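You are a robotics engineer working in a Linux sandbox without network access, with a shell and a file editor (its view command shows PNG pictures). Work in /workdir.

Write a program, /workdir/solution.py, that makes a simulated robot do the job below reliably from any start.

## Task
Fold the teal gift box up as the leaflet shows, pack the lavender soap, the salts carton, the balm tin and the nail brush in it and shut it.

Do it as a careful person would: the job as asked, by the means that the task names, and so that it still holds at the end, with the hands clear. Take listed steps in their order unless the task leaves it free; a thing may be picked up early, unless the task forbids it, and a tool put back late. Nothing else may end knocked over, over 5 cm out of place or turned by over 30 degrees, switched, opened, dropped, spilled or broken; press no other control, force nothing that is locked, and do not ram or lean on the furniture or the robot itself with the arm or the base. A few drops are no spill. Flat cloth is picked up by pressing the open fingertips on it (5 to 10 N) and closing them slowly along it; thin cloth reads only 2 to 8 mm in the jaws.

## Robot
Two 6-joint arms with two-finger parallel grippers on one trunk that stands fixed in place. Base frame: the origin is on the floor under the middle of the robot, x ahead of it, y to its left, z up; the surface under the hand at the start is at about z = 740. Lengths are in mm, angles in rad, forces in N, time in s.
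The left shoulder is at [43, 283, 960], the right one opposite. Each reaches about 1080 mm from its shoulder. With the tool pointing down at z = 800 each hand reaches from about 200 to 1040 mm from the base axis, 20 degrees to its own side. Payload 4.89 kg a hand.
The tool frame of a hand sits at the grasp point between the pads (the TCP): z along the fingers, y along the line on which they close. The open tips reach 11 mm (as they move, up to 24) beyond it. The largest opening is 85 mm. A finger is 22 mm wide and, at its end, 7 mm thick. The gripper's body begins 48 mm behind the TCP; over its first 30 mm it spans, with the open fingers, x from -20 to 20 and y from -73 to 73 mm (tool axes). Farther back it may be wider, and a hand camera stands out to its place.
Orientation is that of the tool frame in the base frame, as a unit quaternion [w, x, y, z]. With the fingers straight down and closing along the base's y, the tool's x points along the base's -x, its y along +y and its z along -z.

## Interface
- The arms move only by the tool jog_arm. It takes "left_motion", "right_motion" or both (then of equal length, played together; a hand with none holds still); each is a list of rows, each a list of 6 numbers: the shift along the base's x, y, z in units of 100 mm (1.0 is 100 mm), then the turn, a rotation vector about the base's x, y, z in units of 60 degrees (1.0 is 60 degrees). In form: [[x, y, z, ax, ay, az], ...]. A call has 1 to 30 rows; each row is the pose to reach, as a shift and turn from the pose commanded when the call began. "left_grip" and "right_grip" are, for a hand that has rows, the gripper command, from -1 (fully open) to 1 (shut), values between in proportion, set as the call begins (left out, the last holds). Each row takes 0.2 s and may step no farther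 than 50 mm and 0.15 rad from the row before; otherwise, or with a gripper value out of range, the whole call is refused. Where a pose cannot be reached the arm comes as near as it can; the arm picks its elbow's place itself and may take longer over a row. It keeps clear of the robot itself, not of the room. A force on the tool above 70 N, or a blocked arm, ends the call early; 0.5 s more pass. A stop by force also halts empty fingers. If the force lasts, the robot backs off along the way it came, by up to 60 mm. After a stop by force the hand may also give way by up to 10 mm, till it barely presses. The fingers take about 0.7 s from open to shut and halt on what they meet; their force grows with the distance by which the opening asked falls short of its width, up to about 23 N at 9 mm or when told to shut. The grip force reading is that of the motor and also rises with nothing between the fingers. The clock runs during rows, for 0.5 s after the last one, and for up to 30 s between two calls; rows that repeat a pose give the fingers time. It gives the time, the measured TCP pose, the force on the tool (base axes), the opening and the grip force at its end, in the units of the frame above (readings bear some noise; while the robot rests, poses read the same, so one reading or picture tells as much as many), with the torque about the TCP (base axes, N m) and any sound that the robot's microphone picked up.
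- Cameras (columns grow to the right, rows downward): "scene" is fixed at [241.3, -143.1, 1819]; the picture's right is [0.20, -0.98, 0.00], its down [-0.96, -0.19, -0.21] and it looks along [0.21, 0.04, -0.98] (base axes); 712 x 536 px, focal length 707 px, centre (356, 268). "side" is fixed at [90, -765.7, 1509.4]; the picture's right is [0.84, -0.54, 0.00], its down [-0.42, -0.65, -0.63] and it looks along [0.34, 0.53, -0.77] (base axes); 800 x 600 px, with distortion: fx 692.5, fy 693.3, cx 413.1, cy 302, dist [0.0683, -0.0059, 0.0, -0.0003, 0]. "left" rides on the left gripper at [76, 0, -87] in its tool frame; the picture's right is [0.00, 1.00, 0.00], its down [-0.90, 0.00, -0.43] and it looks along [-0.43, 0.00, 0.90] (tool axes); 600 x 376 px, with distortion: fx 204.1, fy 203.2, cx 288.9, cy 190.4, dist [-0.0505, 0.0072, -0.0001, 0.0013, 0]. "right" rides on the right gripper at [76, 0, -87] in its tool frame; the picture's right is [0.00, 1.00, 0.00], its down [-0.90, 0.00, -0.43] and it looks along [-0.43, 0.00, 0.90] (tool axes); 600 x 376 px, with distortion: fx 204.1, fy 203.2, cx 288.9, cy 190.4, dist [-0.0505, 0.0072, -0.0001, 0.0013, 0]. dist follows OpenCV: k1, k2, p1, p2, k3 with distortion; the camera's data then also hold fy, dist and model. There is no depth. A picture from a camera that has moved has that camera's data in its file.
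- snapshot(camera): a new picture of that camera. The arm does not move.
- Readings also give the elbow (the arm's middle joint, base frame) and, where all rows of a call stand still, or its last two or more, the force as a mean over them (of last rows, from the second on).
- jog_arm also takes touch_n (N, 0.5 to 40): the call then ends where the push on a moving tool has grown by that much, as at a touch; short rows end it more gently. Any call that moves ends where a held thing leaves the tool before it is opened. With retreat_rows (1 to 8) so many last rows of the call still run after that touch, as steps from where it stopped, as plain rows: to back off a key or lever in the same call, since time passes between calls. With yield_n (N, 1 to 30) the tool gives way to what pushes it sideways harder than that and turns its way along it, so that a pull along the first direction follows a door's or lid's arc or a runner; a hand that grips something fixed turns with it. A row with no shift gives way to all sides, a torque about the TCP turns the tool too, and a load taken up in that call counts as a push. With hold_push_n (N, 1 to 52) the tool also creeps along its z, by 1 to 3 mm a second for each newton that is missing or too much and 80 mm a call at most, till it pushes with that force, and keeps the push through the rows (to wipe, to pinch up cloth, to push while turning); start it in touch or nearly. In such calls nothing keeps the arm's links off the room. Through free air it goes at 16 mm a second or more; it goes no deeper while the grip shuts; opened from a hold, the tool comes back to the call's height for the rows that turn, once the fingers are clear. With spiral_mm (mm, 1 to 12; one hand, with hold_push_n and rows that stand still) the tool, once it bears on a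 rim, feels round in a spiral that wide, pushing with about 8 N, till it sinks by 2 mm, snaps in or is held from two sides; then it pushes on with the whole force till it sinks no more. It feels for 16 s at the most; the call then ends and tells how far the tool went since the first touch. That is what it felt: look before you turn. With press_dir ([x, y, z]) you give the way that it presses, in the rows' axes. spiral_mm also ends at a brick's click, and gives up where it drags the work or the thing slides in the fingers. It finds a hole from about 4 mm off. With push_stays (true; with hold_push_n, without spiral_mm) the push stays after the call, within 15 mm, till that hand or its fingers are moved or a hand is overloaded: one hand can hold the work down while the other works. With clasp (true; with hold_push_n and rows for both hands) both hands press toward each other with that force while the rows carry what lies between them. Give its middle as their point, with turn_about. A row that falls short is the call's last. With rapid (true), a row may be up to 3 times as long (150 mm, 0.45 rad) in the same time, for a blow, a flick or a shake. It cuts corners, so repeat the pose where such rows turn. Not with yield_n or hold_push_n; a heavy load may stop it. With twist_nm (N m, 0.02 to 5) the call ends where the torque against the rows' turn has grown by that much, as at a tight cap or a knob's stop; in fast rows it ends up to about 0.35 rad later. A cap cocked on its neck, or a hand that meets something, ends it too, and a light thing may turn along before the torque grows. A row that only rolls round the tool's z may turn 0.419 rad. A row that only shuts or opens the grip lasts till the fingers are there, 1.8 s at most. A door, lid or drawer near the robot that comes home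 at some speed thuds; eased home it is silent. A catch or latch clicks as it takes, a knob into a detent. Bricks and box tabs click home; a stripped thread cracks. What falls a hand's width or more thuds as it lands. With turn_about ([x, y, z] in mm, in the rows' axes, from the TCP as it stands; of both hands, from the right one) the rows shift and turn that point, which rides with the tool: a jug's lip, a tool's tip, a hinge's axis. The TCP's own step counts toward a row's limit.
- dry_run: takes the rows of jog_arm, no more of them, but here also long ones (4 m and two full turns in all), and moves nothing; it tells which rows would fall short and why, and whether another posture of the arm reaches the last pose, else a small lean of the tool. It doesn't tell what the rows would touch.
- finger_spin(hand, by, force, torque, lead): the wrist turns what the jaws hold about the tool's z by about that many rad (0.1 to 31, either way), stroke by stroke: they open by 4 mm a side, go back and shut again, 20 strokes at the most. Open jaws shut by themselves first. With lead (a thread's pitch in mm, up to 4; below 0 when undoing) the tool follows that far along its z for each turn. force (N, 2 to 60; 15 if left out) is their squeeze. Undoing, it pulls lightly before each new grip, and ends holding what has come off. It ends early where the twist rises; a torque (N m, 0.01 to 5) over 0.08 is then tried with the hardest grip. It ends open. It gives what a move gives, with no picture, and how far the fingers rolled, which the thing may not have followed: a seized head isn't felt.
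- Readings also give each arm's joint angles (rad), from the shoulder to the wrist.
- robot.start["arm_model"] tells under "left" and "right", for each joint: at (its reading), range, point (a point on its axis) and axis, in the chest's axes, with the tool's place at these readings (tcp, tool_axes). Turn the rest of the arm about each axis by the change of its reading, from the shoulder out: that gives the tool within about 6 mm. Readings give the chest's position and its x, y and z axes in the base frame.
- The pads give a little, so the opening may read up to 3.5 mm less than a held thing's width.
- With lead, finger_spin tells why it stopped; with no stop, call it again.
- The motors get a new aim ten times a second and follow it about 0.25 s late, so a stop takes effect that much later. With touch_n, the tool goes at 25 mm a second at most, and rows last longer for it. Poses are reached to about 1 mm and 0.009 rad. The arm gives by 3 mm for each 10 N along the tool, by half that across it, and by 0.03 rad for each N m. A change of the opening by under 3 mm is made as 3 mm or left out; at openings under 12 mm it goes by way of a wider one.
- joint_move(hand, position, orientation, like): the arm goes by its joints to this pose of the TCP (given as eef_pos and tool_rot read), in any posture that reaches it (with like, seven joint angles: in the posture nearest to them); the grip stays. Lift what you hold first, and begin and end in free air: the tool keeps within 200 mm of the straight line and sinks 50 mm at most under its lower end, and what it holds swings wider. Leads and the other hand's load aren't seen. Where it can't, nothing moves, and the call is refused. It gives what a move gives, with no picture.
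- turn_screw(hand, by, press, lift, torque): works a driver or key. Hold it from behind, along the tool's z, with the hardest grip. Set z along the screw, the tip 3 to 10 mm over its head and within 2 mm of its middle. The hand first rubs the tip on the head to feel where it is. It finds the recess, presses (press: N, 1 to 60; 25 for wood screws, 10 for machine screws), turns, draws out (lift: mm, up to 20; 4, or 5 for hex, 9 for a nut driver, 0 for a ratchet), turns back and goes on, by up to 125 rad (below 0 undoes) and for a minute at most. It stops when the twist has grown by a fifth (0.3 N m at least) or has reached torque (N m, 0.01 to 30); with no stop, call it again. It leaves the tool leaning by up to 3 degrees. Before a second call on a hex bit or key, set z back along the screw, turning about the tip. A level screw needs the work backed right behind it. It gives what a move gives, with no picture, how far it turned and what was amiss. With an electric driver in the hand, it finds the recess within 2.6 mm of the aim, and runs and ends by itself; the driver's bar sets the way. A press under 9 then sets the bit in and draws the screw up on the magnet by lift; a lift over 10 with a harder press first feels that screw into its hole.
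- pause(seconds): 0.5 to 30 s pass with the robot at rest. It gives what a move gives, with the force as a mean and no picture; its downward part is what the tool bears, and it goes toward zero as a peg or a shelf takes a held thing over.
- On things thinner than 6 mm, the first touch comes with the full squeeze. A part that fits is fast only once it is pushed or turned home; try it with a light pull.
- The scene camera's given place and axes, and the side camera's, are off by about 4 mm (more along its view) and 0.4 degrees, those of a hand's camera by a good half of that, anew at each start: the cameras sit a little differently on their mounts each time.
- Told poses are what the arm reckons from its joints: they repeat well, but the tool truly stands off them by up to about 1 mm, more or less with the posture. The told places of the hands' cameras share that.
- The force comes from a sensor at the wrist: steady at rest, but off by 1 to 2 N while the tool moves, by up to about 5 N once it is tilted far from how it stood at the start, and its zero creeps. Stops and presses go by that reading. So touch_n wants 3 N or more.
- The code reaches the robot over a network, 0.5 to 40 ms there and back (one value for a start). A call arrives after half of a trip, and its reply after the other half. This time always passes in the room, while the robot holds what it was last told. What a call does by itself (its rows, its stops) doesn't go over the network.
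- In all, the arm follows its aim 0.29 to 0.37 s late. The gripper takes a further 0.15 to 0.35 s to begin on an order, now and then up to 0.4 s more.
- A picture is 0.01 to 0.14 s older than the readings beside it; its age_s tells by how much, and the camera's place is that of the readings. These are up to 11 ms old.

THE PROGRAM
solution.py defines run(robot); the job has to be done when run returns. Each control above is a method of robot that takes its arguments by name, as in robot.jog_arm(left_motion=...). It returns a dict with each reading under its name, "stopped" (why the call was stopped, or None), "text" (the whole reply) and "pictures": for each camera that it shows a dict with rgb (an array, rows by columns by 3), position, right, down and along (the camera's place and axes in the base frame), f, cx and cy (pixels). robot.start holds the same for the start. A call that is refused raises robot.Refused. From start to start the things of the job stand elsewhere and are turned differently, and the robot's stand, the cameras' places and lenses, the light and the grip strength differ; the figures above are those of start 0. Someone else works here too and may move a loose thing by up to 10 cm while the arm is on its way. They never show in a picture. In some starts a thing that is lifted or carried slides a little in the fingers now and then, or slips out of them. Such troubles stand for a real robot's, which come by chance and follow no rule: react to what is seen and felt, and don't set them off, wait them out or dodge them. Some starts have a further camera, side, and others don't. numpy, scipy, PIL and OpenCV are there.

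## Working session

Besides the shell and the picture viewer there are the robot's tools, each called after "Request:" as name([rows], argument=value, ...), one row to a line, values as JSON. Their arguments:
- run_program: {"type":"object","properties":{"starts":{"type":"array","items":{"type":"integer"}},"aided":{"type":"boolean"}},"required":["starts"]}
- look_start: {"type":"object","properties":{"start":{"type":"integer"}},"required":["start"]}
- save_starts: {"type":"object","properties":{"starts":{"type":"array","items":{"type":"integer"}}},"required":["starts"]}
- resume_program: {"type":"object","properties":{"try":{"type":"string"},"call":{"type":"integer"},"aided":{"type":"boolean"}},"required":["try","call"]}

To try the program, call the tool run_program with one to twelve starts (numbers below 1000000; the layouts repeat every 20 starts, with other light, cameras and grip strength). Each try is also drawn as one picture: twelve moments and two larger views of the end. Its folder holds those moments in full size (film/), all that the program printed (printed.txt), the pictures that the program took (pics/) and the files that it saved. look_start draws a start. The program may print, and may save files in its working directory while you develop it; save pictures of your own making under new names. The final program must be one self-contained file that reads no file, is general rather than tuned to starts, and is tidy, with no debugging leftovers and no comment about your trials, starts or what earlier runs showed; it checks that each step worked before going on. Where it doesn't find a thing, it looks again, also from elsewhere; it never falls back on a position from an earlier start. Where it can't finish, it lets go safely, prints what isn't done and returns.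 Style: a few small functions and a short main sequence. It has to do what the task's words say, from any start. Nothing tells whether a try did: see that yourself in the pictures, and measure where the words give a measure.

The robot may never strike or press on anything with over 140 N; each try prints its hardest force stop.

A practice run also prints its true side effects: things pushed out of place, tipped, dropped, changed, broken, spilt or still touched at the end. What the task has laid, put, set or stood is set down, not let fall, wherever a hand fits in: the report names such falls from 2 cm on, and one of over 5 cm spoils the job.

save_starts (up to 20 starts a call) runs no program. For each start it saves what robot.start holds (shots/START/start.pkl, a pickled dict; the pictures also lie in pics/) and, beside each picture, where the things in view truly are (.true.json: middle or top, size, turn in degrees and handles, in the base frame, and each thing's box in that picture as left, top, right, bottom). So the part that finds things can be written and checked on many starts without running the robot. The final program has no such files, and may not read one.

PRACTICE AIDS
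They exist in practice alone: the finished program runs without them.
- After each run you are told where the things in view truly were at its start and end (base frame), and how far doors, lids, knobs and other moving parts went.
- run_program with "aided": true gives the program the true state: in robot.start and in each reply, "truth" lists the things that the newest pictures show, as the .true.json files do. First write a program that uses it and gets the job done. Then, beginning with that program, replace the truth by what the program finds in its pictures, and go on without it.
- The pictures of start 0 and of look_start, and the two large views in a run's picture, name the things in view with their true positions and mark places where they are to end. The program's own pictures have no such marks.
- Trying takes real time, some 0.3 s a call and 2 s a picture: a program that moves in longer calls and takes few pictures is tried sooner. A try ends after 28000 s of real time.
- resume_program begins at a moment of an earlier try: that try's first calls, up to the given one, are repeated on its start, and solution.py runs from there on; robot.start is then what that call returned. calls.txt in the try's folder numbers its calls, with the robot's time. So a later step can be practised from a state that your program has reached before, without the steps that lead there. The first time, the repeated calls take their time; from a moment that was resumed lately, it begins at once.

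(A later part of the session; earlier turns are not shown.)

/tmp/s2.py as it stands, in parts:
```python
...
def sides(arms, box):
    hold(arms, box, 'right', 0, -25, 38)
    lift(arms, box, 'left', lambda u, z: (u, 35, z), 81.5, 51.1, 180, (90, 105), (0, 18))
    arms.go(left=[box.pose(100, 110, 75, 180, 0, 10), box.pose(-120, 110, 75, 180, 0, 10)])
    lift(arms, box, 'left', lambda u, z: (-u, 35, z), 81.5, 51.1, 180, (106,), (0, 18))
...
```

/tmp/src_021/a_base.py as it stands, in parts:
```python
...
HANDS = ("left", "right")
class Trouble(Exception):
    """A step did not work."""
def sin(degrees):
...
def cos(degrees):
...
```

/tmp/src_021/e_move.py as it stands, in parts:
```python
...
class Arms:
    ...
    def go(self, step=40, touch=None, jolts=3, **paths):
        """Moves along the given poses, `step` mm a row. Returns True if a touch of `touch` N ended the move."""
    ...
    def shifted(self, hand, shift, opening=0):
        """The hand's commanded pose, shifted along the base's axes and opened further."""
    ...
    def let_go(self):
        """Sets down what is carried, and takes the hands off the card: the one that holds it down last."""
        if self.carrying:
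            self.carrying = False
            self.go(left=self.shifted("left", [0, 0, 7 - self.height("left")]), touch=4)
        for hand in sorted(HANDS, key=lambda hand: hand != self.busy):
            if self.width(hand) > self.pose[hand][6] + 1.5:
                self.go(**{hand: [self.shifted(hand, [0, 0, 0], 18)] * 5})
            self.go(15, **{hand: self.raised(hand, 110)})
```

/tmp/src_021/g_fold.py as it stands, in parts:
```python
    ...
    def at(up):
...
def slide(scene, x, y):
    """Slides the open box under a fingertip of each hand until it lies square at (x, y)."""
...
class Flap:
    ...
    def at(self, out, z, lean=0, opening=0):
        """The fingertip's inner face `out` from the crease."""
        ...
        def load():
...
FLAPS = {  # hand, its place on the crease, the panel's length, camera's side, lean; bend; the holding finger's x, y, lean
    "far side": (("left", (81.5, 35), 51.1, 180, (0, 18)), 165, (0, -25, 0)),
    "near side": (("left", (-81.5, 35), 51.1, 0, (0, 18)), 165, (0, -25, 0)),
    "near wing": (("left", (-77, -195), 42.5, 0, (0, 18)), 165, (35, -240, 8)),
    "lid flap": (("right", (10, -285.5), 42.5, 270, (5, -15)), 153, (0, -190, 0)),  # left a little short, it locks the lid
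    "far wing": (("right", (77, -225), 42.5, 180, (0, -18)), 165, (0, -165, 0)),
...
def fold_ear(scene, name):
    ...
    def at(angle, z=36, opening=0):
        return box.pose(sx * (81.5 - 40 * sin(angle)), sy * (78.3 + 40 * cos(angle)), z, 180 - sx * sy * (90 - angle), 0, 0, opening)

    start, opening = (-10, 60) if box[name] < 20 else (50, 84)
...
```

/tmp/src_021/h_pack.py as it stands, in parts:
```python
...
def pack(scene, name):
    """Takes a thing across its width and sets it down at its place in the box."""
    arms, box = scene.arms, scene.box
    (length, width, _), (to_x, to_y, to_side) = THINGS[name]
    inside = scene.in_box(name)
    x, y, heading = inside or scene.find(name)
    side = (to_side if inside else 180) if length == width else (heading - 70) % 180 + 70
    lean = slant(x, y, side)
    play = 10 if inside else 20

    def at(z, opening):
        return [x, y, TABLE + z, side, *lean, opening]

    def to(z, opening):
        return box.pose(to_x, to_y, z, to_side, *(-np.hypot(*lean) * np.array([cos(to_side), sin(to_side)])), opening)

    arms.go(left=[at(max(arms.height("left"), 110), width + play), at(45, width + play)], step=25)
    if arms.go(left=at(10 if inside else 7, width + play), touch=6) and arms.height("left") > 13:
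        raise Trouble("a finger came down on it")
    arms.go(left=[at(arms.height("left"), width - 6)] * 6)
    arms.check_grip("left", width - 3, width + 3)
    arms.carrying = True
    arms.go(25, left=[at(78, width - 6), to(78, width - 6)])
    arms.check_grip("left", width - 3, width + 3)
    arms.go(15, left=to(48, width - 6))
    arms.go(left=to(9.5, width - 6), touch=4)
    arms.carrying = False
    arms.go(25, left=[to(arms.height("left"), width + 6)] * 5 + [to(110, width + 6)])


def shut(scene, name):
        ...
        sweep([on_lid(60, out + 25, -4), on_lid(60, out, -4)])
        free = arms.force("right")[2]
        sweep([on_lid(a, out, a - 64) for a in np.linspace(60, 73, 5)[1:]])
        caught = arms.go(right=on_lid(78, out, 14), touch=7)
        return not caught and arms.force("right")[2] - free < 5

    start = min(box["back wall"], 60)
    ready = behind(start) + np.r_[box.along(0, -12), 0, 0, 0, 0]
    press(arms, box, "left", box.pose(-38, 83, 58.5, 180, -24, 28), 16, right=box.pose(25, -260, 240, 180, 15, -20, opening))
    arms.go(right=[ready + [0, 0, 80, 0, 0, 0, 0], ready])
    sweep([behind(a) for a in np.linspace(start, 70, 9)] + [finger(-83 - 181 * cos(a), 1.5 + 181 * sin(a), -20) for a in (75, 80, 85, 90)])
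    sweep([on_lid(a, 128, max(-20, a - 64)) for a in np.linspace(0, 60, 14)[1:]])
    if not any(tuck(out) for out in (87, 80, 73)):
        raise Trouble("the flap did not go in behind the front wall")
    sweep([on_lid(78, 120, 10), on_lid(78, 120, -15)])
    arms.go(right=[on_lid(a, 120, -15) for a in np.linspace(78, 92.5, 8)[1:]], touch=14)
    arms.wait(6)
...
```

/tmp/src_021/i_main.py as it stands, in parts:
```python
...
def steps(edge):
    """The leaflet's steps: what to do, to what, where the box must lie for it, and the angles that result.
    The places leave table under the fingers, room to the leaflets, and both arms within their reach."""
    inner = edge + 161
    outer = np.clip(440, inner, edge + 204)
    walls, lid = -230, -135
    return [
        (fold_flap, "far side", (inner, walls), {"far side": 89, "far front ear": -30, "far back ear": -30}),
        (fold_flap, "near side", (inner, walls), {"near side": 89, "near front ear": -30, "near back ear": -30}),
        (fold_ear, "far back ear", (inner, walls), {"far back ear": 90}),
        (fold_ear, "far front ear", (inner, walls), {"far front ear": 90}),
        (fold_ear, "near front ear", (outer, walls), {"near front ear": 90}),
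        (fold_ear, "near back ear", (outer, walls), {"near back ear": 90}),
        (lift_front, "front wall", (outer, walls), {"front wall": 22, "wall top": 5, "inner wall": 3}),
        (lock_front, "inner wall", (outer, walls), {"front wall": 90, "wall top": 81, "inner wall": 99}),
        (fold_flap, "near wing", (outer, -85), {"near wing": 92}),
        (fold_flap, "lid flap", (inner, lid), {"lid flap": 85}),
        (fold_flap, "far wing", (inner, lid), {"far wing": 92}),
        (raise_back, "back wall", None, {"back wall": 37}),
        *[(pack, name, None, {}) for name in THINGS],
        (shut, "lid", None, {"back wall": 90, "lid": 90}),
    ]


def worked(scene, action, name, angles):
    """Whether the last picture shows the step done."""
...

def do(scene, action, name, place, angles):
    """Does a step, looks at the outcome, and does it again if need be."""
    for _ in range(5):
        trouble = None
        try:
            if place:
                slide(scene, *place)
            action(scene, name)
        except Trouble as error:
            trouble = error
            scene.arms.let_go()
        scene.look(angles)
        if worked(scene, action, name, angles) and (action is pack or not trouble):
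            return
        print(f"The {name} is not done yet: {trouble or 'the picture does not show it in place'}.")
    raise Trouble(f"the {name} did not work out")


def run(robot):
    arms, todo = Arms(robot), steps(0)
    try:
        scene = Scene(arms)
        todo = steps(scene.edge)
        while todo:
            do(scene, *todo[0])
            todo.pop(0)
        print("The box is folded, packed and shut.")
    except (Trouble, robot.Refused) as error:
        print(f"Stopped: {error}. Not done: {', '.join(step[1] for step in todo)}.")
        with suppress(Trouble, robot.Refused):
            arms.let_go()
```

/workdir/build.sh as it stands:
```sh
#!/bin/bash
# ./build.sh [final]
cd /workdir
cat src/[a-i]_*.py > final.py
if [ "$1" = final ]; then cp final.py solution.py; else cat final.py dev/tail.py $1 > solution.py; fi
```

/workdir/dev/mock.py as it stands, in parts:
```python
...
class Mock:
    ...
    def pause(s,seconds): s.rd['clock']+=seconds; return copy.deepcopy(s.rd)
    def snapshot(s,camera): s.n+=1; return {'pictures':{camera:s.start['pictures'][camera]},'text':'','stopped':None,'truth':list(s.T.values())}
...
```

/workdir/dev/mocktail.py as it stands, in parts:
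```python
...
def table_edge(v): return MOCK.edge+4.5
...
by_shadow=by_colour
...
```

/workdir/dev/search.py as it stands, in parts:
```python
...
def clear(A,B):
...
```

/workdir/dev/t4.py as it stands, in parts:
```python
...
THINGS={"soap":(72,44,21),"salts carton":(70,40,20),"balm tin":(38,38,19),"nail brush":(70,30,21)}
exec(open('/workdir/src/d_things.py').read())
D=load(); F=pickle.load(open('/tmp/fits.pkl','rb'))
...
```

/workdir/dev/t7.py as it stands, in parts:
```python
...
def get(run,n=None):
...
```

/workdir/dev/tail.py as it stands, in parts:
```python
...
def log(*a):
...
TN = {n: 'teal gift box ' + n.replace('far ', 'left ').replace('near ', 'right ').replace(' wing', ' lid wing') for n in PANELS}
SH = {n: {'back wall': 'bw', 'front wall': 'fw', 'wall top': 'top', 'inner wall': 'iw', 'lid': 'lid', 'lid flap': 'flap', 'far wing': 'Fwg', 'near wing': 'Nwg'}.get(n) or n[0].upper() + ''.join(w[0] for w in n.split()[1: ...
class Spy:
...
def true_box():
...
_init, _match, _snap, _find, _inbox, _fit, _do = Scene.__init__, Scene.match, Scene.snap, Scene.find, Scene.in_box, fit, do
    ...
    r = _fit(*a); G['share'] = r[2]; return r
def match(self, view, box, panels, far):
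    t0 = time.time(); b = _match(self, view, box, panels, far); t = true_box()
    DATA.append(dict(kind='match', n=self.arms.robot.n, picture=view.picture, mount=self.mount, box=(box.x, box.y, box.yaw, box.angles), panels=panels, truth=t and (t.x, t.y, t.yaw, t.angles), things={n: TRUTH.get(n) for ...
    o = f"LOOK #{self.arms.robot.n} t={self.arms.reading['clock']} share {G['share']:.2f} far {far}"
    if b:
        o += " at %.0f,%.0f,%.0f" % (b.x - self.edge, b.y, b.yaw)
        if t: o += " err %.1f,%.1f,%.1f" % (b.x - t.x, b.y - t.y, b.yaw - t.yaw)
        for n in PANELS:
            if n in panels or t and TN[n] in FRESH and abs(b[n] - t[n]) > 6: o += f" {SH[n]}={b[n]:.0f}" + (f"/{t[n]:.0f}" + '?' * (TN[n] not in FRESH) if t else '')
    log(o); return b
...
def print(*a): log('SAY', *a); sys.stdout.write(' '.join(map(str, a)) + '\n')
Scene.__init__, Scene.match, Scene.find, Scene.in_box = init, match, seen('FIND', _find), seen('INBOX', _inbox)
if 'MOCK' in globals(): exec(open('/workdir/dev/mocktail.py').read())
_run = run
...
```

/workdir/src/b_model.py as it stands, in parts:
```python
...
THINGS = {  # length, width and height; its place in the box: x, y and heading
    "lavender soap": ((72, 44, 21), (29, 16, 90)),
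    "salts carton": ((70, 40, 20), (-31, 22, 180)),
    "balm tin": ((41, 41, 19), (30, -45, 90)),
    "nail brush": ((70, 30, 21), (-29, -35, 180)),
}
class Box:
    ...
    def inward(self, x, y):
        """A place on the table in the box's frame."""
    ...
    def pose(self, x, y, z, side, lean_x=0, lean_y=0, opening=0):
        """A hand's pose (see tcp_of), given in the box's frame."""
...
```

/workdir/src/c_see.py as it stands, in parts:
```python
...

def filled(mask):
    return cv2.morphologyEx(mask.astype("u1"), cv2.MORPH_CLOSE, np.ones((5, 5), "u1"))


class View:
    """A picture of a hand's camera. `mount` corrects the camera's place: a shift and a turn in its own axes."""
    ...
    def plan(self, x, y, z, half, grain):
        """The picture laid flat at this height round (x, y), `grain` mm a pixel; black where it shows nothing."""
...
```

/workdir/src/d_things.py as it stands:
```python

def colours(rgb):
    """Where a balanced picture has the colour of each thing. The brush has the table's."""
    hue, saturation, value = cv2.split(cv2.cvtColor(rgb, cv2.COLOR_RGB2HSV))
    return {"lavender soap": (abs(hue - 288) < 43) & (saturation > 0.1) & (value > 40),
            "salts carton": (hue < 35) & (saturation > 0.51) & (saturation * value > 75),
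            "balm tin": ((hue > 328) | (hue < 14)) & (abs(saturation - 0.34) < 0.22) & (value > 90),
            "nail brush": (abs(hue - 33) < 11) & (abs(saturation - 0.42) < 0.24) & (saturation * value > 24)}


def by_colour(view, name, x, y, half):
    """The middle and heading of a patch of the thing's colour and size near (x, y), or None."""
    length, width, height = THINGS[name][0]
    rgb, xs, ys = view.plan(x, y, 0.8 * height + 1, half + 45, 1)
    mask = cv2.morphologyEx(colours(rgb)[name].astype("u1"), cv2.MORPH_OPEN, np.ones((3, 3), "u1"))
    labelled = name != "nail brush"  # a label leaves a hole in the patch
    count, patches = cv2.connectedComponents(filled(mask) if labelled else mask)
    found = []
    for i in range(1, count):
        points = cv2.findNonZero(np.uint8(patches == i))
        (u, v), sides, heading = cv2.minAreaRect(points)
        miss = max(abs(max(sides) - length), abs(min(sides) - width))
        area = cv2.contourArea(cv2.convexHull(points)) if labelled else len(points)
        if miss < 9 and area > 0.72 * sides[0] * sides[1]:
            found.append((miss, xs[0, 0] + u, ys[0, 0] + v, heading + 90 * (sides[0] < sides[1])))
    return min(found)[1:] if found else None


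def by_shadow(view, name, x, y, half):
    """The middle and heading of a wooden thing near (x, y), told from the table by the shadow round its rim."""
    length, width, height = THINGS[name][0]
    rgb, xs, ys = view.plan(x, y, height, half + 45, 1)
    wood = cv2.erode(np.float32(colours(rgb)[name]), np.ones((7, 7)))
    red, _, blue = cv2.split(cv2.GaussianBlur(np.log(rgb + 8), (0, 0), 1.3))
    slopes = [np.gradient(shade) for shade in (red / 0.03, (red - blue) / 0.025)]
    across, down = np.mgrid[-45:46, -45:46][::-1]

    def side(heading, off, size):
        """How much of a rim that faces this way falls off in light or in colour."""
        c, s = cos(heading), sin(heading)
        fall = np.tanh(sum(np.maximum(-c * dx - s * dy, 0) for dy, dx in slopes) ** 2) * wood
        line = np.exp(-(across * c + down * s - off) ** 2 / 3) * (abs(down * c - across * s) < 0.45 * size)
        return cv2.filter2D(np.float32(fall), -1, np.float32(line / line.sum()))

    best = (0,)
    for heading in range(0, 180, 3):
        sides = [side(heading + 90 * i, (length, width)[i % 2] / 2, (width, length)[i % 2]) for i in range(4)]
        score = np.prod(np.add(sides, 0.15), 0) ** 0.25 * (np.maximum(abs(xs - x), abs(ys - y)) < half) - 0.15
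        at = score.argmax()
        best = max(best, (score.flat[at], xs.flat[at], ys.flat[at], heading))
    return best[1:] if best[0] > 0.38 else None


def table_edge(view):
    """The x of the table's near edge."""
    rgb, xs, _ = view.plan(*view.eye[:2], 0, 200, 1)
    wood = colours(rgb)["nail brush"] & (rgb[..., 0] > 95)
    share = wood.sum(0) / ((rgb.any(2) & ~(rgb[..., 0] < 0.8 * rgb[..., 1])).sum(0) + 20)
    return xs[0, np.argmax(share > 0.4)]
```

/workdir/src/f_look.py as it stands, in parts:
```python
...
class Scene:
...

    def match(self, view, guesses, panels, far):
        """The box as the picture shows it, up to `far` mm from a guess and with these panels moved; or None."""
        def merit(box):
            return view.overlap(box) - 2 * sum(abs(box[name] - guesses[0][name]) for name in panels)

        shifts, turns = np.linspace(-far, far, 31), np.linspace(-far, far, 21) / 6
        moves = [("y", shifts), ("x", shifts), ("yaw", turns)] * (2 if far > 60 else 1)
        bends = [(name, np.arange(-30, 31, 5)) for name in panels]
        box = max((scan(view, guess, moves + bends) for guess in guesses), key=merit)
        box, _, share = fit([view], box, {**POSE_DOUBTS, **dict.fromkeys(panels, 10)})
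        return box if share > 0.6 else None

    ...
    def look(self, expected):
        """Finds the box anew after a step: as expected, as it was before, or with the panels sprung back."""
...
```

View /workdir/v/m.png

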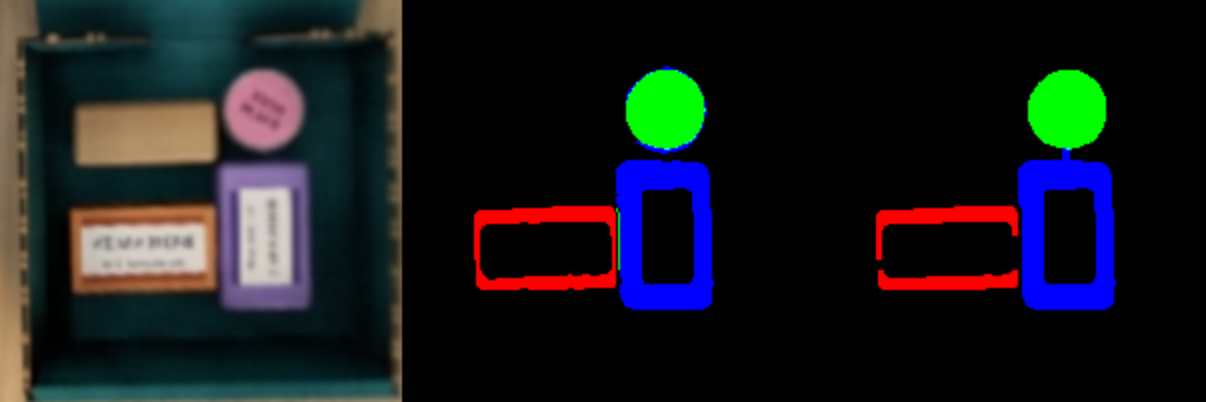

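```bash
cd /workdir && python3 - <<'E'
def sub(f,a,b):
    s=open(f).read(); assert s.count(a)==1,(f,a,s.count(a)); open(f,'w').write(s.replace(a,b))
s=open('src/d_things.py').read()
a=s.index('def colours'); b=s.index('def by_shadow')
s=s[:a]+'''def colours(rgb):
    """Where a balanced picture has the colour of each thing, and of wood. The brush's is also the table's."""
    hue, saturation, value = cv2.split(cv2.cvtColor(rgb, cv2.COLOR_RGB2HSV))
    wood = (abs(hue - 33) < 11) & (abs(saturation - 0.42) < 0.24) & (saturation * value > 24)
    return {"lavender soap": (abs(hue - 286) < 40) & (saturation > 0.1) & (value > 40),
            "salts carton": (hue < 35) & (saturation > 0.51) & (saturation * value > 75),
            "balm tin": ((hue > 328) | (hue < 14)) & (abs(saturation - 0.34) < 0.22) & (value > 90),
            "nail brush": wood & (saturation > 0.32), "wood": wood}


def by_colour(view, name, x, y, half):
    """The middle and heading of a patch of the thing's colour and size near (x, y), or None."""
    length, width, height = THINGS[name][0]
    rgb, xs, ys = view.plan(x, y, 0.8 * height + 1, half + 45, 1)
    mask = cv2.morphologyEx(colours(rgb)[name].astype("u1"), cv2.MORPH_OPEN, np.ones((3, 3), "u1"))
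    count, patches = cv2.connectedComponents(mask if name == "nail brush" else filled(mask, 31))  # over the label
    found = []
    for i in range(1, count):
        points = cv2.findNonZero(np.uint8(patches == i))
        (u, v), sides, heading = cv2.minAreaRect(points)
        miss = max(0.7 * abs(max(sides) - length), abs(min(sides) - width))
        if miss < 8 and len(points) > 0.7 * sides[0] * sides[1]:
            found.append((miss, xs[0, 0] + u, ys[0, 0] + v, heading + 90 * (sides[0] < sides[1])))
    return min(found)[1:] if found else None


'''+s[b:]
s=s.replace('np.float32(colours(rgb)[name])','np.float32(colours(rgb)["wood"])').replace('colours(rgb)["nail brush"] &','colours(rgb)["wood"] &')
open('src/d_things.py','w').write(s)
sub('src/c_see.py','''def filled(mask):
    return cv2.morphologyEx(mask.astype("u1"), cv2.MORPH_CLOSE, np.ones((5, 5), "u1"))''','''def filled(mask, gap=5):
    return cv2.morphologyEx(mask.astype("u1"), cv2.MORPH_CLOSE, cv2.getStructuringElement(cv2.MORPH_ELLIPSE, (gap, gap)))''')
E
cat dev/data.py; cat dev/t4.py; ls runs/021_start8/pics | wc -l; cat runs/021_start8/pics/$(ls runs/021_start8/pics | grep json | tail -1); grep -n snapshot runs/021_start8/calls.txt | head -5
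```

```text
import pickle,glob,numpy as np
def load(run='019'):
    out={}
    for d in sorted(glob.glob(f'/workdir/runs/{run}_start*')):
        s=int(d.split('start')[1])
        out[s]={t:(p,T,e) for t,p,T,e in pickle.load(open(d+'/data.pkl','rb'))}
    return out
from t1 import *
THINGS={"soap":(72,44,21),"salts carton":(70,40,20),"balm tin":(38,38,19),"nail brush":(70,30,21)}
exec(open('/workdir/src/d_things.py').read())
D=load(); F=pickle.load(open('/tmp/fits.pkl','rb'))
np.set_printoptions(precision=1)
for (s,d),(b,m) in zip(D.items(),F):
    e=d['a'][2]; print(s,'edge',e,round(table_edge(View(d['survey'][0],m))),end=' '); t0=time.time()
    for n in THINGS:
        tn='lavender soap' if n=='soap' else n; t=d[tn][1][tn]; o=f' {n[:5]}'
        def err(r): return ' -' if r is None else (' %.2f'%r[0] if len(r)>3 else ' ')+'(%.0f,%.0f,%.0f)'%(r[-3]-t['centre'][0],r[-2]-t['centre'][1],0 if 'tin' in n else (r[-1]-t['yaw']+90)%180-90)
        f=by_shadow if 'brush' in n else by_colour
        v=View(d[tn][0],m); v.clear[:]=1; o+=err(f(v,n,*t['centre'][:2],40))
        for k in ('survey','items'):
            v=View(d[k][0],m); o+=err(f(v,n,e+190,200,200))
            if 'brush' in n:
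                c=np.zeros(v.clear.shape,'u1')
                for nn in ('lavender soap','salts carton','balm tin','nail brush'): cv2.circle(c,tuple(np.int32(v.pixels(np.array(d[nn][1][nn]['centre'])))),42,1,-1)
                v.rgb[c>0]=0; o+=' else %.2f'%f(v,n,e+190,200,200)[0]
        print(o,end='\n     ' if 'tin' in n else '')
    print(' t',round(time.time()-t0))
110
{"position": [463.4, -279.9, 1111.8], "right": [0.0057, 1.0, 0.0052], "down": [0.9043, -0.0075, 0.4269], "along": [0.4269, 0.0022, -0.9044], "f": 204.1, "cx": 288.9, "cy": 190.4, "fy": 203.2, "dist": [-0.0505, 0.0072, -0.0001, 0.0013, 0], "model": "radial", "age_s": 0.042}4:4 6.2 s snapshot
7:7 10.1 s snapshot
10:10 17.5 s snapshot
17:17 33.4 s snapshot
24:24 44.9 s snapshot
```

```bash
cd /workdir && cat > dev/t11.py <<'E'
exec(open('/workdir/dev/t7.py').read().split('if __name__')[0])
import glob,json,collections
def job(r):
    D=get(r.split('/')[-1]); m=D[-1]['mount']; out=[]; cnt=collections.Counter(); worst=collections.defaultdict(float)
    pos={n:{tuple(d['things'][n]['centre'][:2])+(d['things'][n]['yaw'],) for d in D if d['things'][n]} for n in THINGS}
    for f in sorted(glob.glob(r+'/pics/*_left.json'))[1:]:
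        p={k:(np.array(v) if isinstance(v,list) else v) for k,v in json.load(open(f)).items()}
        p['rgb']=cv2.imread(f[:-4]+'png')[...,::-1]; v=View(p,m)
        c=v.eye+v.axes[2]*(v.eye[2]-750)/-v.axes[2][2]*0.5
        for n in list(THINGS)[:3]:
            s=by_colour(v,n,c[0],c[1],150)
            vis=[q for q in pos[n] if max(abs(q[0]-c[0]),abs(q[1]-c[1]))<150]
            if s:
                q=min(pos[n],key=lambda q:np.hypot(q[0]-s[0],q[1]-s[1])); e=np.hypot(q[0]-s[0],q[1]-s[1]); a=0 if 'tin' in n else abs((q[2]-s[2]+90)%180-90)
                cnt[n[-4:]]+=1; worst[n[-4:]]=round(max(worst[n[-4:]],e),1)
                if e>5 or a>5: out.append(f'{f[-13:]} {n} e{e:.0f} a{a:.0f}')
    return r[-7:],dict(cnt),{k:float(v) for k,v in worst.items()},out
from multiprocessing import Pool
for x in Pool(2).imap(job,sorted(glob.glob('/workdir/runs/%s_*'%sys.argv[1]))): print(*x)
E
export OMP_NUM_THREADS=1; time python3 dev/t11.py 021; cat > /tmp/t.py <<'E'
exec(open('/workdir/dev/t7.py').read().split('if __name__')[0])
import glob
rng=np.random.default_rng(0)
for r in sorted(glob.glob('/workdir/runs/021_*')):
  bad=[];N=0
  for D in [d for d in get(r.split('/')[-1]) if not d['panels'] and d['truth'][3]['back wall']>20]:
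    v=View(D['picture'],D['mount']); t=D['truth']
    for name in THINGS:
        c=D['things'][name]['centre']; ins=np.hypot(c[0]-t[0],c[1]-t[1])<90
        for k in range(3):
            s=by_colour(v,name,*(t[:2]+rng.normal(size=2)),55); N+=1
            if bool(s)!=ins or s and np.hypot(s[0]-c[0],s[1]-c[1])>4: bad.append((D['n'],name,s and np.round(np.array(s[:2])-c[:2])))
  print(r[-7:],N,bad)
E
python3 /tmp/t.py
```

```text
start12 {' tin': 7, 'rton': 7, 'soap': 6} {' tin': 2.7, 'rton': 3.6, 'soap': 2.0} []
_start3 {'soap': 17, ' tin': 20, 'rton': 9} {'soap': 1.7, ' tin': 5.9, 'rton': 1.8} ['319_left.json balm tin e6 a0']
start40 {' tin': 5, 'soap': 6, 'rton': 6} {' tin': 2.2, 'soap': 2.4, 'rton': 2.3} []
start41 {'soap': 6, ' tin': 8, 'rton': 3} {'soap': 1.8, ' tin': 1.9, 'rton': 1.3} []
start42 {'rton': 7, ' tin': 6, 'soap': 5} {'rton': 1.3, ' tin': 2.3, 'soap': 1.5} []
start47 {'soap': 28, ' tin': 26, 'rton': 23} {'soap': 2.4, ' tin': 2.7, 'rton': 4.5} []
start49 {'soap': 7, 'rton': 9, ' tin': 3} {'soap': 5.3, 'rton': 355.3, ' tin': 1.3} ['005_left.json lavender soap e5 a1', '031_left.json salts carton e355 a87', '204_left.json salts carton e254 a3', '212_left.json salts carton e254 a2', '377_left.json salts carton e247 a3']
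start55 {'rton': 9, ' tin': 6, 'soap': 7} {'rton': 3.1, ' tin': 2.5, 'soap': 3.0} []
start57 {'soap': 7, 'rton': 7, ' tin': 8} {'soap': 2.5, 'rton': 1.9, ' tin': 3.3} []
_start8 {'soap': 24, ' tin': 25, 'rton': 7} {'soap': 2.3, ' tin': 2.6, 'rton': 2.2} []
start12 48 [(302, 'salts carton', None), (302, 'salts carton', None), (302, 'salts carton', None)]
_start3 48 [(331, 'salts carton', None), (331, 'salts carton', None), (331, 'salts carton', None)]
start40 48 [(286, 'balm tin', None), (286, 'balm tin', None), (286, 'balm tin', None), (300, 'balm tin', array([3., 3.])), (300, 'balm tin', None)]
start41 48 []
start42 48 []
start47 84 []
start49 48 []
start55 48 []
start57 48 []
_start8 60 [(326, 'salts carton', None), (326, 'salts carton', None), (326, 'salts carton', None)]
real	0m31.318s
user	0m45.910s
sys	0m7.666s
```

```bash
cd /workdir && cat > /tmp/t.py <<'E'
exec(open('/workdir/dev/t7.py').read().split('if __name__')[0])
import json
ims=[]
for r,k in (('021_start49','031'),('021_start49','204'),('021_start49','377'),('021_start3','319')):
    m=get(r)[-1]['mount']; f=f'/workdir/runs/{r}/pics/{k}_left.json'
    p={k:(np.array(v) if isinstance(v,list) else v) for k,v in json.load(open(f)).items()}
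    p['rgb']=cv2.imread(f[:-4]+'png')[...,::-1]; v=View(p,m)
    c=v.eye+v.axes[2]*(v.eye[2]-750)/-v.axes[2][2]*0.5
    rgb,xs,ys=v.plan(c[0],c[1],17,195,1); C=colours(rgb)
    ims.append(np.vstack([np.clip(rgb[...,::-1],0,255),np.dstack([C['lavender soap']*255.,C['balm tin']*255.,C['salts carton']*255.])]))
cv2.imwrite('/workdir/v/m.png',np.hstack(ims).astype('u1'))
E
python3 /tmp/t.py
```

```text
(no output)
```

View /workdir/v/m.png

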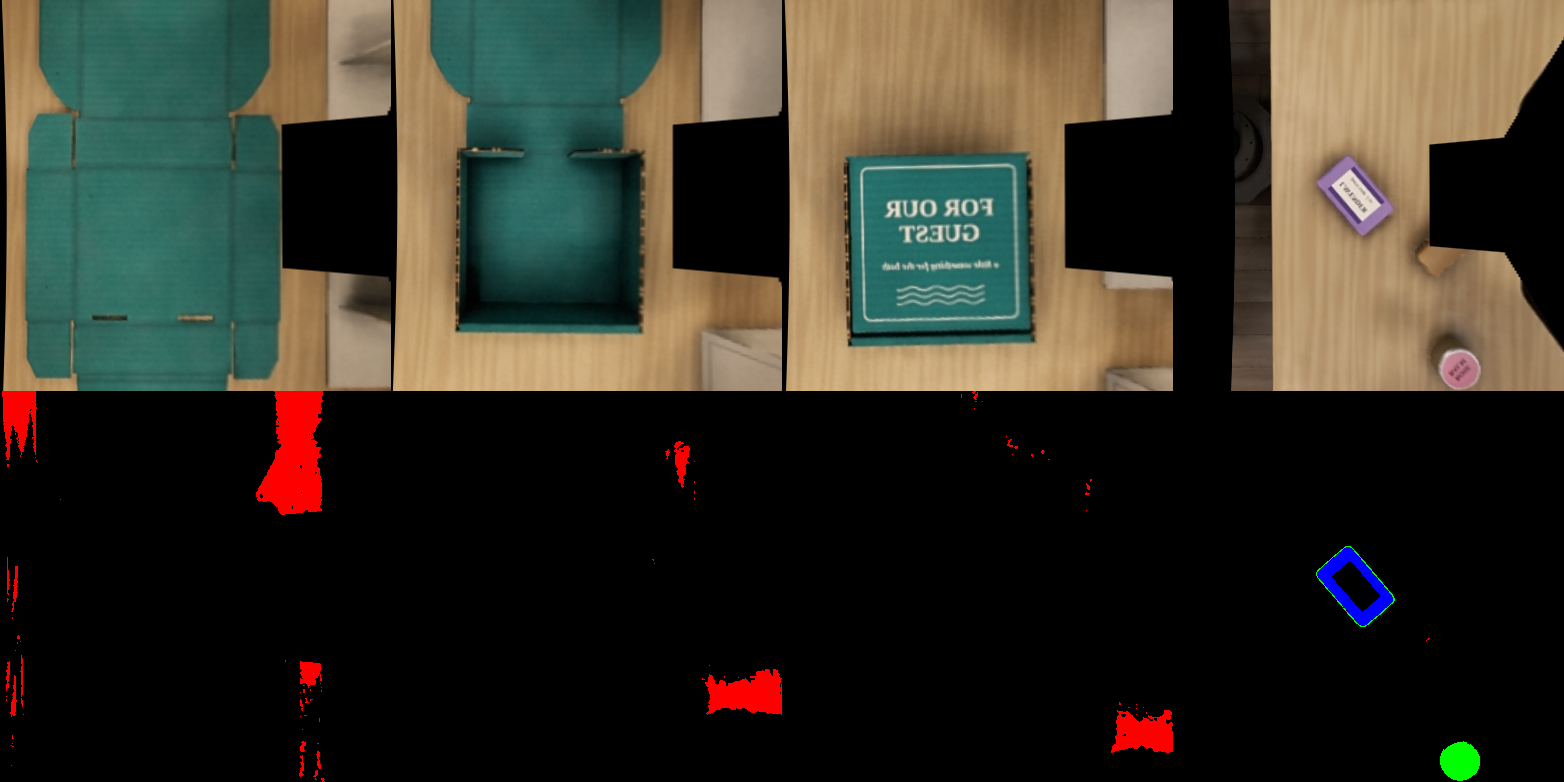

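```bash
cd /workdir && cat > /tmp/t.py <<'E'
exec(open('/workdir/dev/t7.py').read().split('if __name__')[0])
import json,glob
sys.path.insert(0,'/workdir/dev'); from data import load
def stats(tag,v,c,yaw,others):
    rgb,xs,ys=v.plan(c[0],c[1],20,190,1); h,s,val=cv2.split(cv2.cvtColor(rgb,cv2.COLOR_RGB2HSV))
    a=(xs-c[0])*cos(yaw)+(ys-c[1])*sin(yaw); b=-(xs-c[0])*sin(yaw)+(ys-c[1])*cos(yaw)
    m=(abs(a)<28)&(abs(abs(b)-16)<2.2); w=colours(rgb)['wood']&(val>70)
    for o in others: w&=np.hypot(xs-o[0],ys-o[1])>50
    f=s-(h-30)*0.012
    P=lambda x,q:np.percentile(x,q).round()
    print(tag,'bar h',P(h[m],[10,50,90]),'s',P(s[m]*100,[10,50,90]),'v',P(val[m],[10,90]),'f',P(f[m]*100,[10,50]),'| wood h',P(h[w],[.5,50]),'s',P(s[w]*100,[50,99.5]),'f',P(f[w]*100,[99.5]))
F=pickle.load(open('/tmp/fits.pkl','rb'))
for (s,d),(b,m) in zip(load().items(),F):
    T=d['salts carton'][1]; t=T['salts carton']
    stats(s,View(d['items'][0],m),t['centre'],t['yaw'],[d[n][1][n]['centre'] for n in THINGS])
for r in sorted(glob.glob('/workdir/runs/021_*')):
    D=[d for d in get(r.split('/')[-1]) if not d['panels'] and d['truth'][3]['back wall']>20][-1]; t=D['things']['salts carton']
    stats(r[-7:],View(D['picture'],D['mount']),t['centre'],t['yaw'],[D['things'][n]['centre'] for n in THINGS])
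E
python3 /tmp/t.py | sed 's/\. / /g; s/\.\]/]/g'
```

```text
20 bar h [17 22 25] s [61 69 78] v [144 195] f [67 80] | wood h [29 32] s [39 47] f [46]
21 bar h [19 23 26] s [63 66 72] v [148 196] f [69 75] | wood h [27 33] s [38 44] f [43]
22 bar h [18 23 27] s [62 70 76] v [152 196] f [66 78] | wood h [28 33] s [39 48] f [47]
25 bar h [19 23 26] s [65 68 73] v [163 198] f [70 77] | wood h [30 33] s [42 47] f [45]
27 bar h [18 23 27] s [64 68 76] v [155 199] f [67 77] | wood h [31 33] s [38 46] f [44]
29 bar h [19 24 27] s [62 69 75] v [162 202] f [65 77] | wood h [32 34] s [38 45] f [42]
31 bar h [21 25 28] s [63 69 74] v [153 191] f [65 75] | wood h [30 34] s [40 49] f [46]
33 bar h [18 22 26] s [63 67 73] v [150 196] f [69 77] | wood h [29 33] s [38 44] f [44]
36 bar h [19 22 26] s [64 73 84] v [133 189] f [70 83] | wood h [28 33] s [41 49] f [48]
38 bar h [ 0 22 26] s [ 0 66 74] v [  0 195] f [36 73] | wood h [28 33] s [39 52] f [52]
start12 bar h [18 22 26] s [49 64 74] v [146 206] f [62 72] | wood h [30 34] s [38 46] f [43]
_start3 bar h [17 20 25] s [63 71 79] v [142 210] f [69 83] | wood h [30 33] s [42 50] f [49]
start40 bar h [20 24 28] s [54 64 74] v [146 202] f [60 69] | wood h [32 33] s [37 48] f [45]
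start41 bar h [18 21 24] s [58 67 72] v [134 184] f [69 78] | wood h [32 35] s [37 47] f [44]
start42 bar h [18 22 26] s [61 70 76] v [144 202] f [66 80] | wood h [31 34] s [38 48] f [45]
start47 bar h [18 23 27] s [38 64 72] v [133 197] f [51 69] | wood h [30 34] s [38 47] f [45]
start49 bar h [18 21 26] s [56 69 80] v [130 198] f [67 77] | wood h [31 34] s [45 55] f [53]
start55 bar h [18 21 25] s [60 66 70] v [145 191] f [68 76] | wood h [31 34] s [37 46] f [43]
start57 bar h [18 21 25] s [63 69 73] v [146 198] f [70 80] | wood h [31 33] s [37 45] f [43]
_start8 bar h [18 21 26] s [56 67 78] v [134 207] f [64 76] | wood h [30 34] s [40 51] f [48]
```

```bash
cd /workdir && python3 - <<'E'
def sub(f,a,b):
    s=open(f).read(); assert s.count(a)==1,(f,a,s.count(a)); open(f,'w').write(s.replace(a,b))
sub('src/d_things.py','''    count, patches = cv2.connectedComponents(mask if name == "nail brush" else filled(mask, 31))  # over the label
''','''    label = 31 if name in ("lavender soap", "salts carton") else 5
    count, patches = cv2.connectedComponents(filled(mask, label))
''')
sub('src/d_things.py','''(hue < 35) & (saturation > 0.51) & (saturation * value > 75)''','''(abs(hue - 21) < 14) & (saturation > 0.2 + 0.012 * hue) & (saturation * value > 70)''')
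sub('src/c_see.py','''    hue, saturation, value = cv2.split(cv2.cvtColor(rgb, cv2.COLOR_RGB2HSV))
    wood = (abs(hue - 35) < 22) & (abs(saturation - 0.36) < 0.24) & (value > 0.5 * np.percentile(value, 95))
    return rgb * np.float32([180, 150, 112] / np.median(rgb[wood], 0)) if wood.any() else rgb
''','''    for palest in (0.12, 0.28):  # at first, paper in warm light passes for wood
        hue, saturation, value = cv2.split(cv2.cvtColor(rgb, cv2.COLOR_RGB2HSV))
        wood = (abs(hue - 35) < 22) & (palest < saturation) & (saturation < 0.6) & (value > 0.5 * np.percentile(value, 95))
        if wood.any():
            rgb = rgb * np.float32([180, 150, 112] / np.median(rgb[wood], 0))
    return rgb
''')
E
export OMP_NUM_THREADS=1; python3 /tmp/t.py | sed 's/\. / /g; s/\.\]/]/g' | cut -d'|' -f2 | tr '\n' ';'; python3 dev/t11.py 021; cat > dev/t12.py <<'E'
exec(open('/workdir/dev/t7.py').read().split('if __name__')[0])
import glob
rng=np.random.default_rng(0)
for r in sorted(glob.glob('/workdir/runs/%s_*'%sys.argv[1])):
  bad=[];N=0
  for D in [d for d in get(r.split('/')[-1]) if not d['panels'] and d['truth'][3]['back wall']>20]:
    v=View(D['picture'],D['mount']); t=D['truth']
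    for name in THINGS:
        c=D['things'][name]['centre']; ins=np.hypot(c[0]-t[0],c[1]-t[1])<90
        for k in range(3):
            s=by_colour(v,name,*(t[:2]+rng.normal(size=2)),55); N+=1
            if bool(s)!=ins or s and np.hypot(s[0]-c[0],s[1]-c[1])>4: bad.append((D['n'],name,s and np.round(np.array(s[:2])-c[:2])))
  print(r[-7:],N,bad)
E
python3 dev/t12.py 021
```

```text
 wood h [29 33] s [38 46] f [45]; wood h [27 33] s [38 44] f [43]; wood h [29 34] s [39 49] f [47]; wood h [30 33] s [42 47] f [46]; wood h [31 33] s [38 46] f [44]; wood h [31 33] s [38 44] f [42]; wood h [29 33] s [40 49] f [47]; wood h [29 33] s [38 44] f [44]; wood h [25 32] s [38 46] f [47]; wood h [28 33] s [39 52] f [52]; wood h [30 33] s [37 46] f [43]; wood h [31 34] s [39 49] f [45]; wood h [32 33] s [37 48] f [46]; wood h [33 35] s [36 46] f [42]; wood h [31 34] s [38 48] f [45]; wood h [30 33] s [38 47] f [45]; wood h [31 34] s [42 53] f [50]; wood h [31 35] s [36 46] f [42]; wood h [31 33] s [37 45] f [43]; wood h [30 33] s [38 48] f [46];start12 {' tin': 7, 'rton': 8, 'soap': 6} {' tin': 2.7, 'rton': 3.4, 'soap': 2.0} []
_start3 {'soap': 18, ' tin': 20, 'rton': 20} {'soap': 4.8, ' tin': 5.2, 'rton': 1.7} ['319_left.json balm tin e5 a0']
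start40 {' tin': 7, 'soap': 6, 'rton': 6} {' tin': 2.4, 'soap': 2.4, 'rton': 2.4} []
start41 {'soap': 6, ' tin': 8, 'rton': 5} {'soap': 2.8, ' tin': 2.0, 'rton': 1.7} []
start42 {'rton': 7, ' tin': 6, 'soap': 5} {'rton': 1.4, ' tin': 2.3, 'soap': 1.5} []
start47 {'soap': 28, ' tin': 26, 'rton': 25} {'soap': 2.4, ' tin': 2.7, 'rton': 3.3} []
start49 {'soap': 7, 'rton': 5, ' tin': 4} {'soap': 5.4, 'rton': 2.4, ' tin': 1.9} ['005_left.json lavender soap e5 a0']
start55 {'rton': 9, ' tin': 6, 'soap': 7} {'rton': 2.1, ' tin': 2.5, 'soap': 3.0} []
start57 {'soap': 7, 'rton': 7, ' tin': 8} {'soap': 2.2, 'rton': 1.9, ' tin': 3.3} []
_start8 {'soap': 24, ' tin': 25, 'rton': 23} {'soap': 2.4, ' tin': 3.0, 'rton': 2.4} []
start12 48 []
_start3 48 []
start40 48 []
start41 48 []
start42 48 []
start47 84 []
start49 48 []
start55 48 []
start57 48 []
_start8 60 []
```

```bash
cd /workdir && cat > dev/t13.py <<'E'
exec(open('/workdir/dev/t7.py').read().split('if __name__')[0])
sys.path.insert(0,'/workdir/dev'); from data import load
F=pickle.load(open('/tmp/fits.pkl','rb')); n='nail brush'
for (s,d),(b,m) in zip(load().items(),F):
    e=d['a'][2]; t=d[n][1][n]; o=f"{s} edge {table_edge(View(d['survey'][0],m))-e:.0f}"
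    for k,c,h in ((n,t['centre'][:2],45),('items',(e+190,200),200)):
        v=View(d[k][0],m)
        if k==n: v.clear[:]=1
        r=by_shadow(v,n,*c,h); o+=' -' if r is None else ' (%.0f,%.0f,%.0f)'%(r[0]-t['centre'][0],r[1]-t['centre'][1],(r[2]-t['yaw']+90)%180-90)
    print(o)
E
export OMP_NUM_THREADS=1; python3 dev/t13.py; python3 - <<'E'
def sub(f,a,b):
    s=open(f).read(); assert s.count(a)==1,(f,a,s.count(a)); open(f,'w').write(s.replace(a,b))
sub('src/b_model.py','(29, 16, 90)','(30, 17, 90)'); sub('src/b_model.py','(-31, 22, 180)','(-33, 22, 180)')
sub('src/b_model.py','(30, -45, 90)','(31, -45, 90)'); sub('src/b_model.py','(-29, -35, 180)','(-32, -39, 180)')
sub('src/h_pack.py','box.pose(-38, 83, 58.5, 180, -24, 28)','box.pose(-38, 80, 58.5, 180, -24, 28)')
sub('src/h_pack.py','''    def to(z, opening):
        return box.pose(to_x, to_y, z, to_side,''','''    def to(z, opening, y=to_y):
        return box.pose(to_x, y, z, to_side,''')
sub('src/h_pack.py','''    arms.go(25, left=[at(78, width - 6), to(78, width - 6)])
''','''    if box.inward(x, y)[1] > 170:  # low over the table, as far as the front wall
        arms.go(25, left=[at(40, width - 6), to(40, width - 6, 170), to(78, width - 6, 135), to(78, width - 6)])
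    else:
        arms.go(25, left=[at(78, width - 6), to(78, width - 6)])
''')
sub('src/e_move.py','''        if self.carrying:
            self.carrying = False
            self.go(left=self.shifted("left", [0, 0, 7 - self.height("left")]), touch=4)
        for hand in sorted(HANDS, key=lambda hand: hand != self.busy):
            if self.width(hand) > self.pose[hand][6] + 1.5:
                self.go(''','''        carried, self.carrying = self.carrying, False
        for hand in sorted(HANDS, key=lambda hand: hand != self.busy):
            if self.width(hand) > self.pose[hand][6] + 1.5:
                if carried:
                    self.go(touch=4, **{hand: self.shifted(hand, [0, 0, 7 - self.height(hand)])})
                self.go(''')
s=open('src/i_main.py').read()
a=s.index('def do('); b=s.index('def run(')
s=s[:a]+'''def do(scene, action, name, place, angles):
    """Does a step, looks at the outcome, and does it again if need be."""
    for _ in range(6):
        trouble, sound = "the picture does not show it in place", True
        try:
            if place:
                slide(scene, *place)
            action(scene, name)
        except Trouble as error:
            # A thing may lie well in the box for all that, but one that fell there is set down anew.
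            trouble, sound = error, action is pack and not scene.arms.carrying
            scene.arms.let_go()
        scene.look(angles)
        if sound and worked(scene, action, name, angles):
            return
        print(f"The {name} is not done yet: {trouble}.")
    raise Trouble(f"the {name} did not work out")


'''+s[b:]
open('src/i_main.py','w').write(s)
sub('src/g_fold.py','270, (5, -15)), 153,','270, (5, -15)), 144,')
sub('src/i_main.py','{"lid flap": 85}','{"lid flap": 78}')
sub('dev/tail.py','''def match(self, view, box, panels, far):
    t0 = time.time(); b = _match(self, view, box, panels, far); t = true_box()''','''def match(self, view, guesses, panels, far):
    b = _match(self, view, guesses, panels, far); t = true_box(); box = guesses[0]''')
sub('dev/mocktail.py','    return box\n','    return box[0]\n')
E
cat > dev/x1.py <<'E'

# experiment: three flap bends, and the lid watched afterwards
_run2 = run
def run(robot):
    bend = (136, 142, 148)[int(robot.start['left_eef_pos'][0] * 10) % 3]
    FLAPS['lid flap'] = (FLAPS['lid flap'][0], bend, FLAPS['lid flap'][2]); log('BEND', bend)
    _run2(robot)
    if 'MOCK' in globals(): return
    sp = Spy(robot); o = 'WATCH'
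    for dt in (0.5, 10, 30, 30, 30):
        sp.pause(seconds=dt); sp.snapshot(camera='left'); t = true_box()
        o += " | " + ' '.join(f"{SH[n]}={t[n]:.1f}" for n in ('back wall', 'lid', 'lid flap') if TN[n] in FRESH)
    log(o)
E
./build.sh dev/x1.py && WARN=22 python3 dev/mock.py 0,10,7,2,9,3 2>&1 | grep -v 'prise' | tail -40; python3 - <<'E'
import pickle,glob
for f in sorted(glob.glob('/workdir/shots/*/start.pkl'),key=lambda f:int(f.split('/')[-2])):
    print(f.split('/')[-2],int(pickle.load(open(f,'rb'))['left_eef_pos'][0]*10)%3,end='; ')
E
```

```text
20 edge 4 (-1,0,1) (0,2,1)
21 edge 9 (0,2,2) (0,-1,2)
22 edge 4 (-1,2,0) (0,-1,0)
25 edge 5 (1,1,-1) (0,1,-1)
27 edge 5 (-1,0,1) (1,-1,1)
29 edge 5 (1,2,1) (-1,0,1)
31 edge 5 (-2,0,0) (1,4,0)
33 edge 12 (0,1,0) (1,1,0)
36 edge 5 (0,1,1) -
38 edge 6 (0,-1,1) (1,1,1)
The box is folded, packed and shut.
--- start 0 edge 305 calls 269 time 554.8
The box is folded, packed and shut.
--- start 10 edge 205 calls 276 time 562.2
  near front ear press:507 #79 r-boat 21 body
  near back ear press:507 #90 r-boat 21 body
The box is folded, packed and shut.
--- start 7 edge 255 calls 284 time 575.2
  lavender soap pack:748 #210 l-boat 8 body
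  lavender soap pack:748 #210 l-gift 15 finger
The box is folded, packed and shut.
--- start 2 edge 355 calls 273 time 562.8
  lavender soap pack:748 #203 l-boat 16 body
The box is folded, packed and shut.
--- start 9 edge 255 calls 290 time 586.3
  balm tin pack:748 #248 l-boat 21 w3
  balm tin pack:748 #248 l-gift 22 finger
The box is folded, packed and shut.
--- start 3 edge 305 calls 275 time 564.1
0 1; 1 2; 2 1; 3 0; 4 1; 5 1; 6 0; 7 2; 8 0; 9 0; 10 0; 11 1; 12 2; 13 0; 14 2; 15 0; 16 0; 17 1; 18 1; 19 1; 
```

```bash
cd /workdir && export OMP_NUM_THREADS=1; sed "s#^exec(open.*#exec(open('/workdir/dev/t7.py').read().split('if __name__')[0].replace('/workdir/src/','/tmp/src_021/'))#" dev/t13.py > /tmp/t13.py; python3 /tmp/t13.py | tr '\n' ';'; cat > /tmp/t.py <<'E'
exec(open('/workdir/dev/t7.py').read().split('if __name__')[0])
sys.path.insert(0,'/workdir/dev'); from data import load
F=pickle.load(open('/tmp/fits.pkl','rb')); ims=[]
for (s,d),(b,m) in zip(load().items(),F):
    if s in (21,33,36):
        v=View(d['survey' if s!=36 else 'items'][0],m); rgb,xs,_=v.plan(*(v.eye[:2] if s!=36 else (d['a'][2]+190,200)),0,200,1); wood=colours(rgb)['wood']&(rgb[...,0]>95)
        ims.append(np.vstack([np.clip(rgb[...,::-1],0,255),np.dstack([wood*255.]*3)]))
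cv2.imwrite('/workdir/v/m.png',np.hstack(ims).astype('u1'))
E
python3 /tmp/t.py
```

```text
20 edge 4 (-1,0,1) (0,2,1);21 edge 9 (0,2,2) (0,-1,2);22 edge 4 (-1,2,0) (0,-1,0);25 edge 5 (1,1,-1) (0,1,-1);27 edge 5 (-1,0,1) (1,-1,1);29 edge 4 (1,2,1) (-1,0,1);31 edge 5 (-2,0,0) (1,4,0);33 edge 12 (0,1,0) (1,1,0);36 edge 5 (0,0,1) -;38 edge 6 (0,-1,1) (1,1,1);
```

View /workdir/v/m.png

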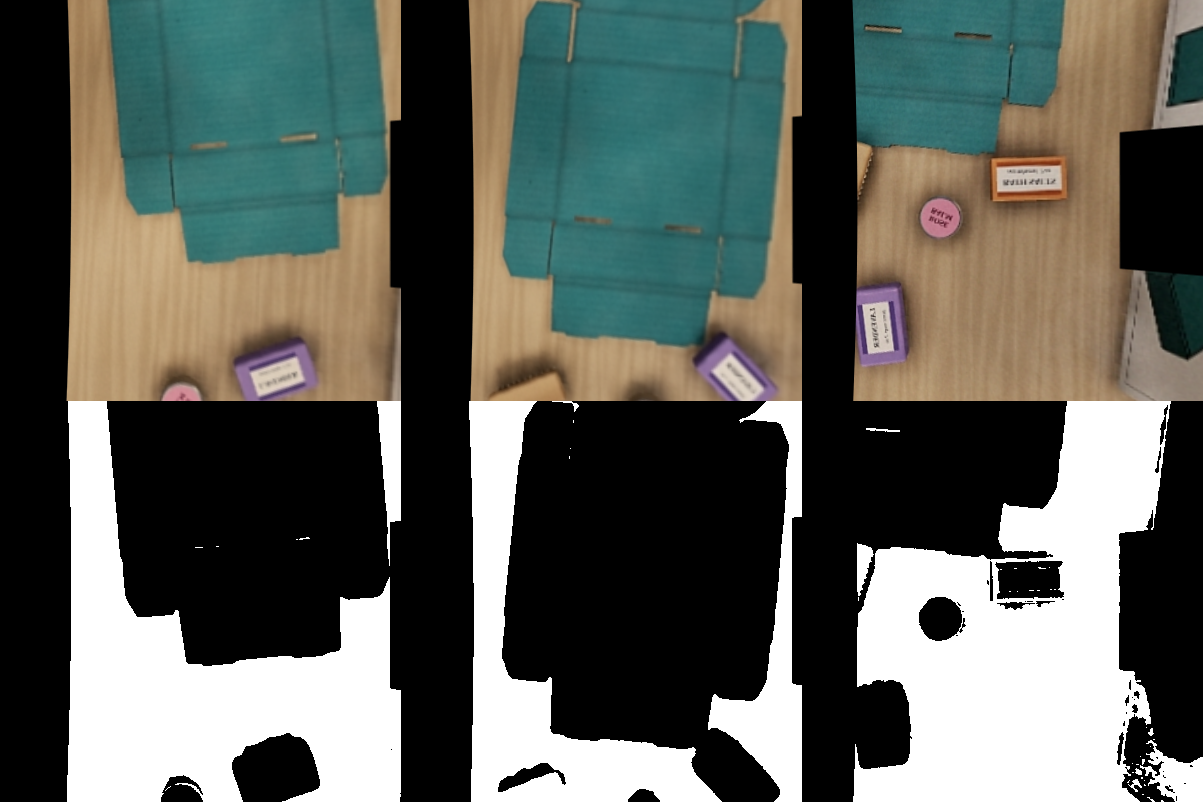

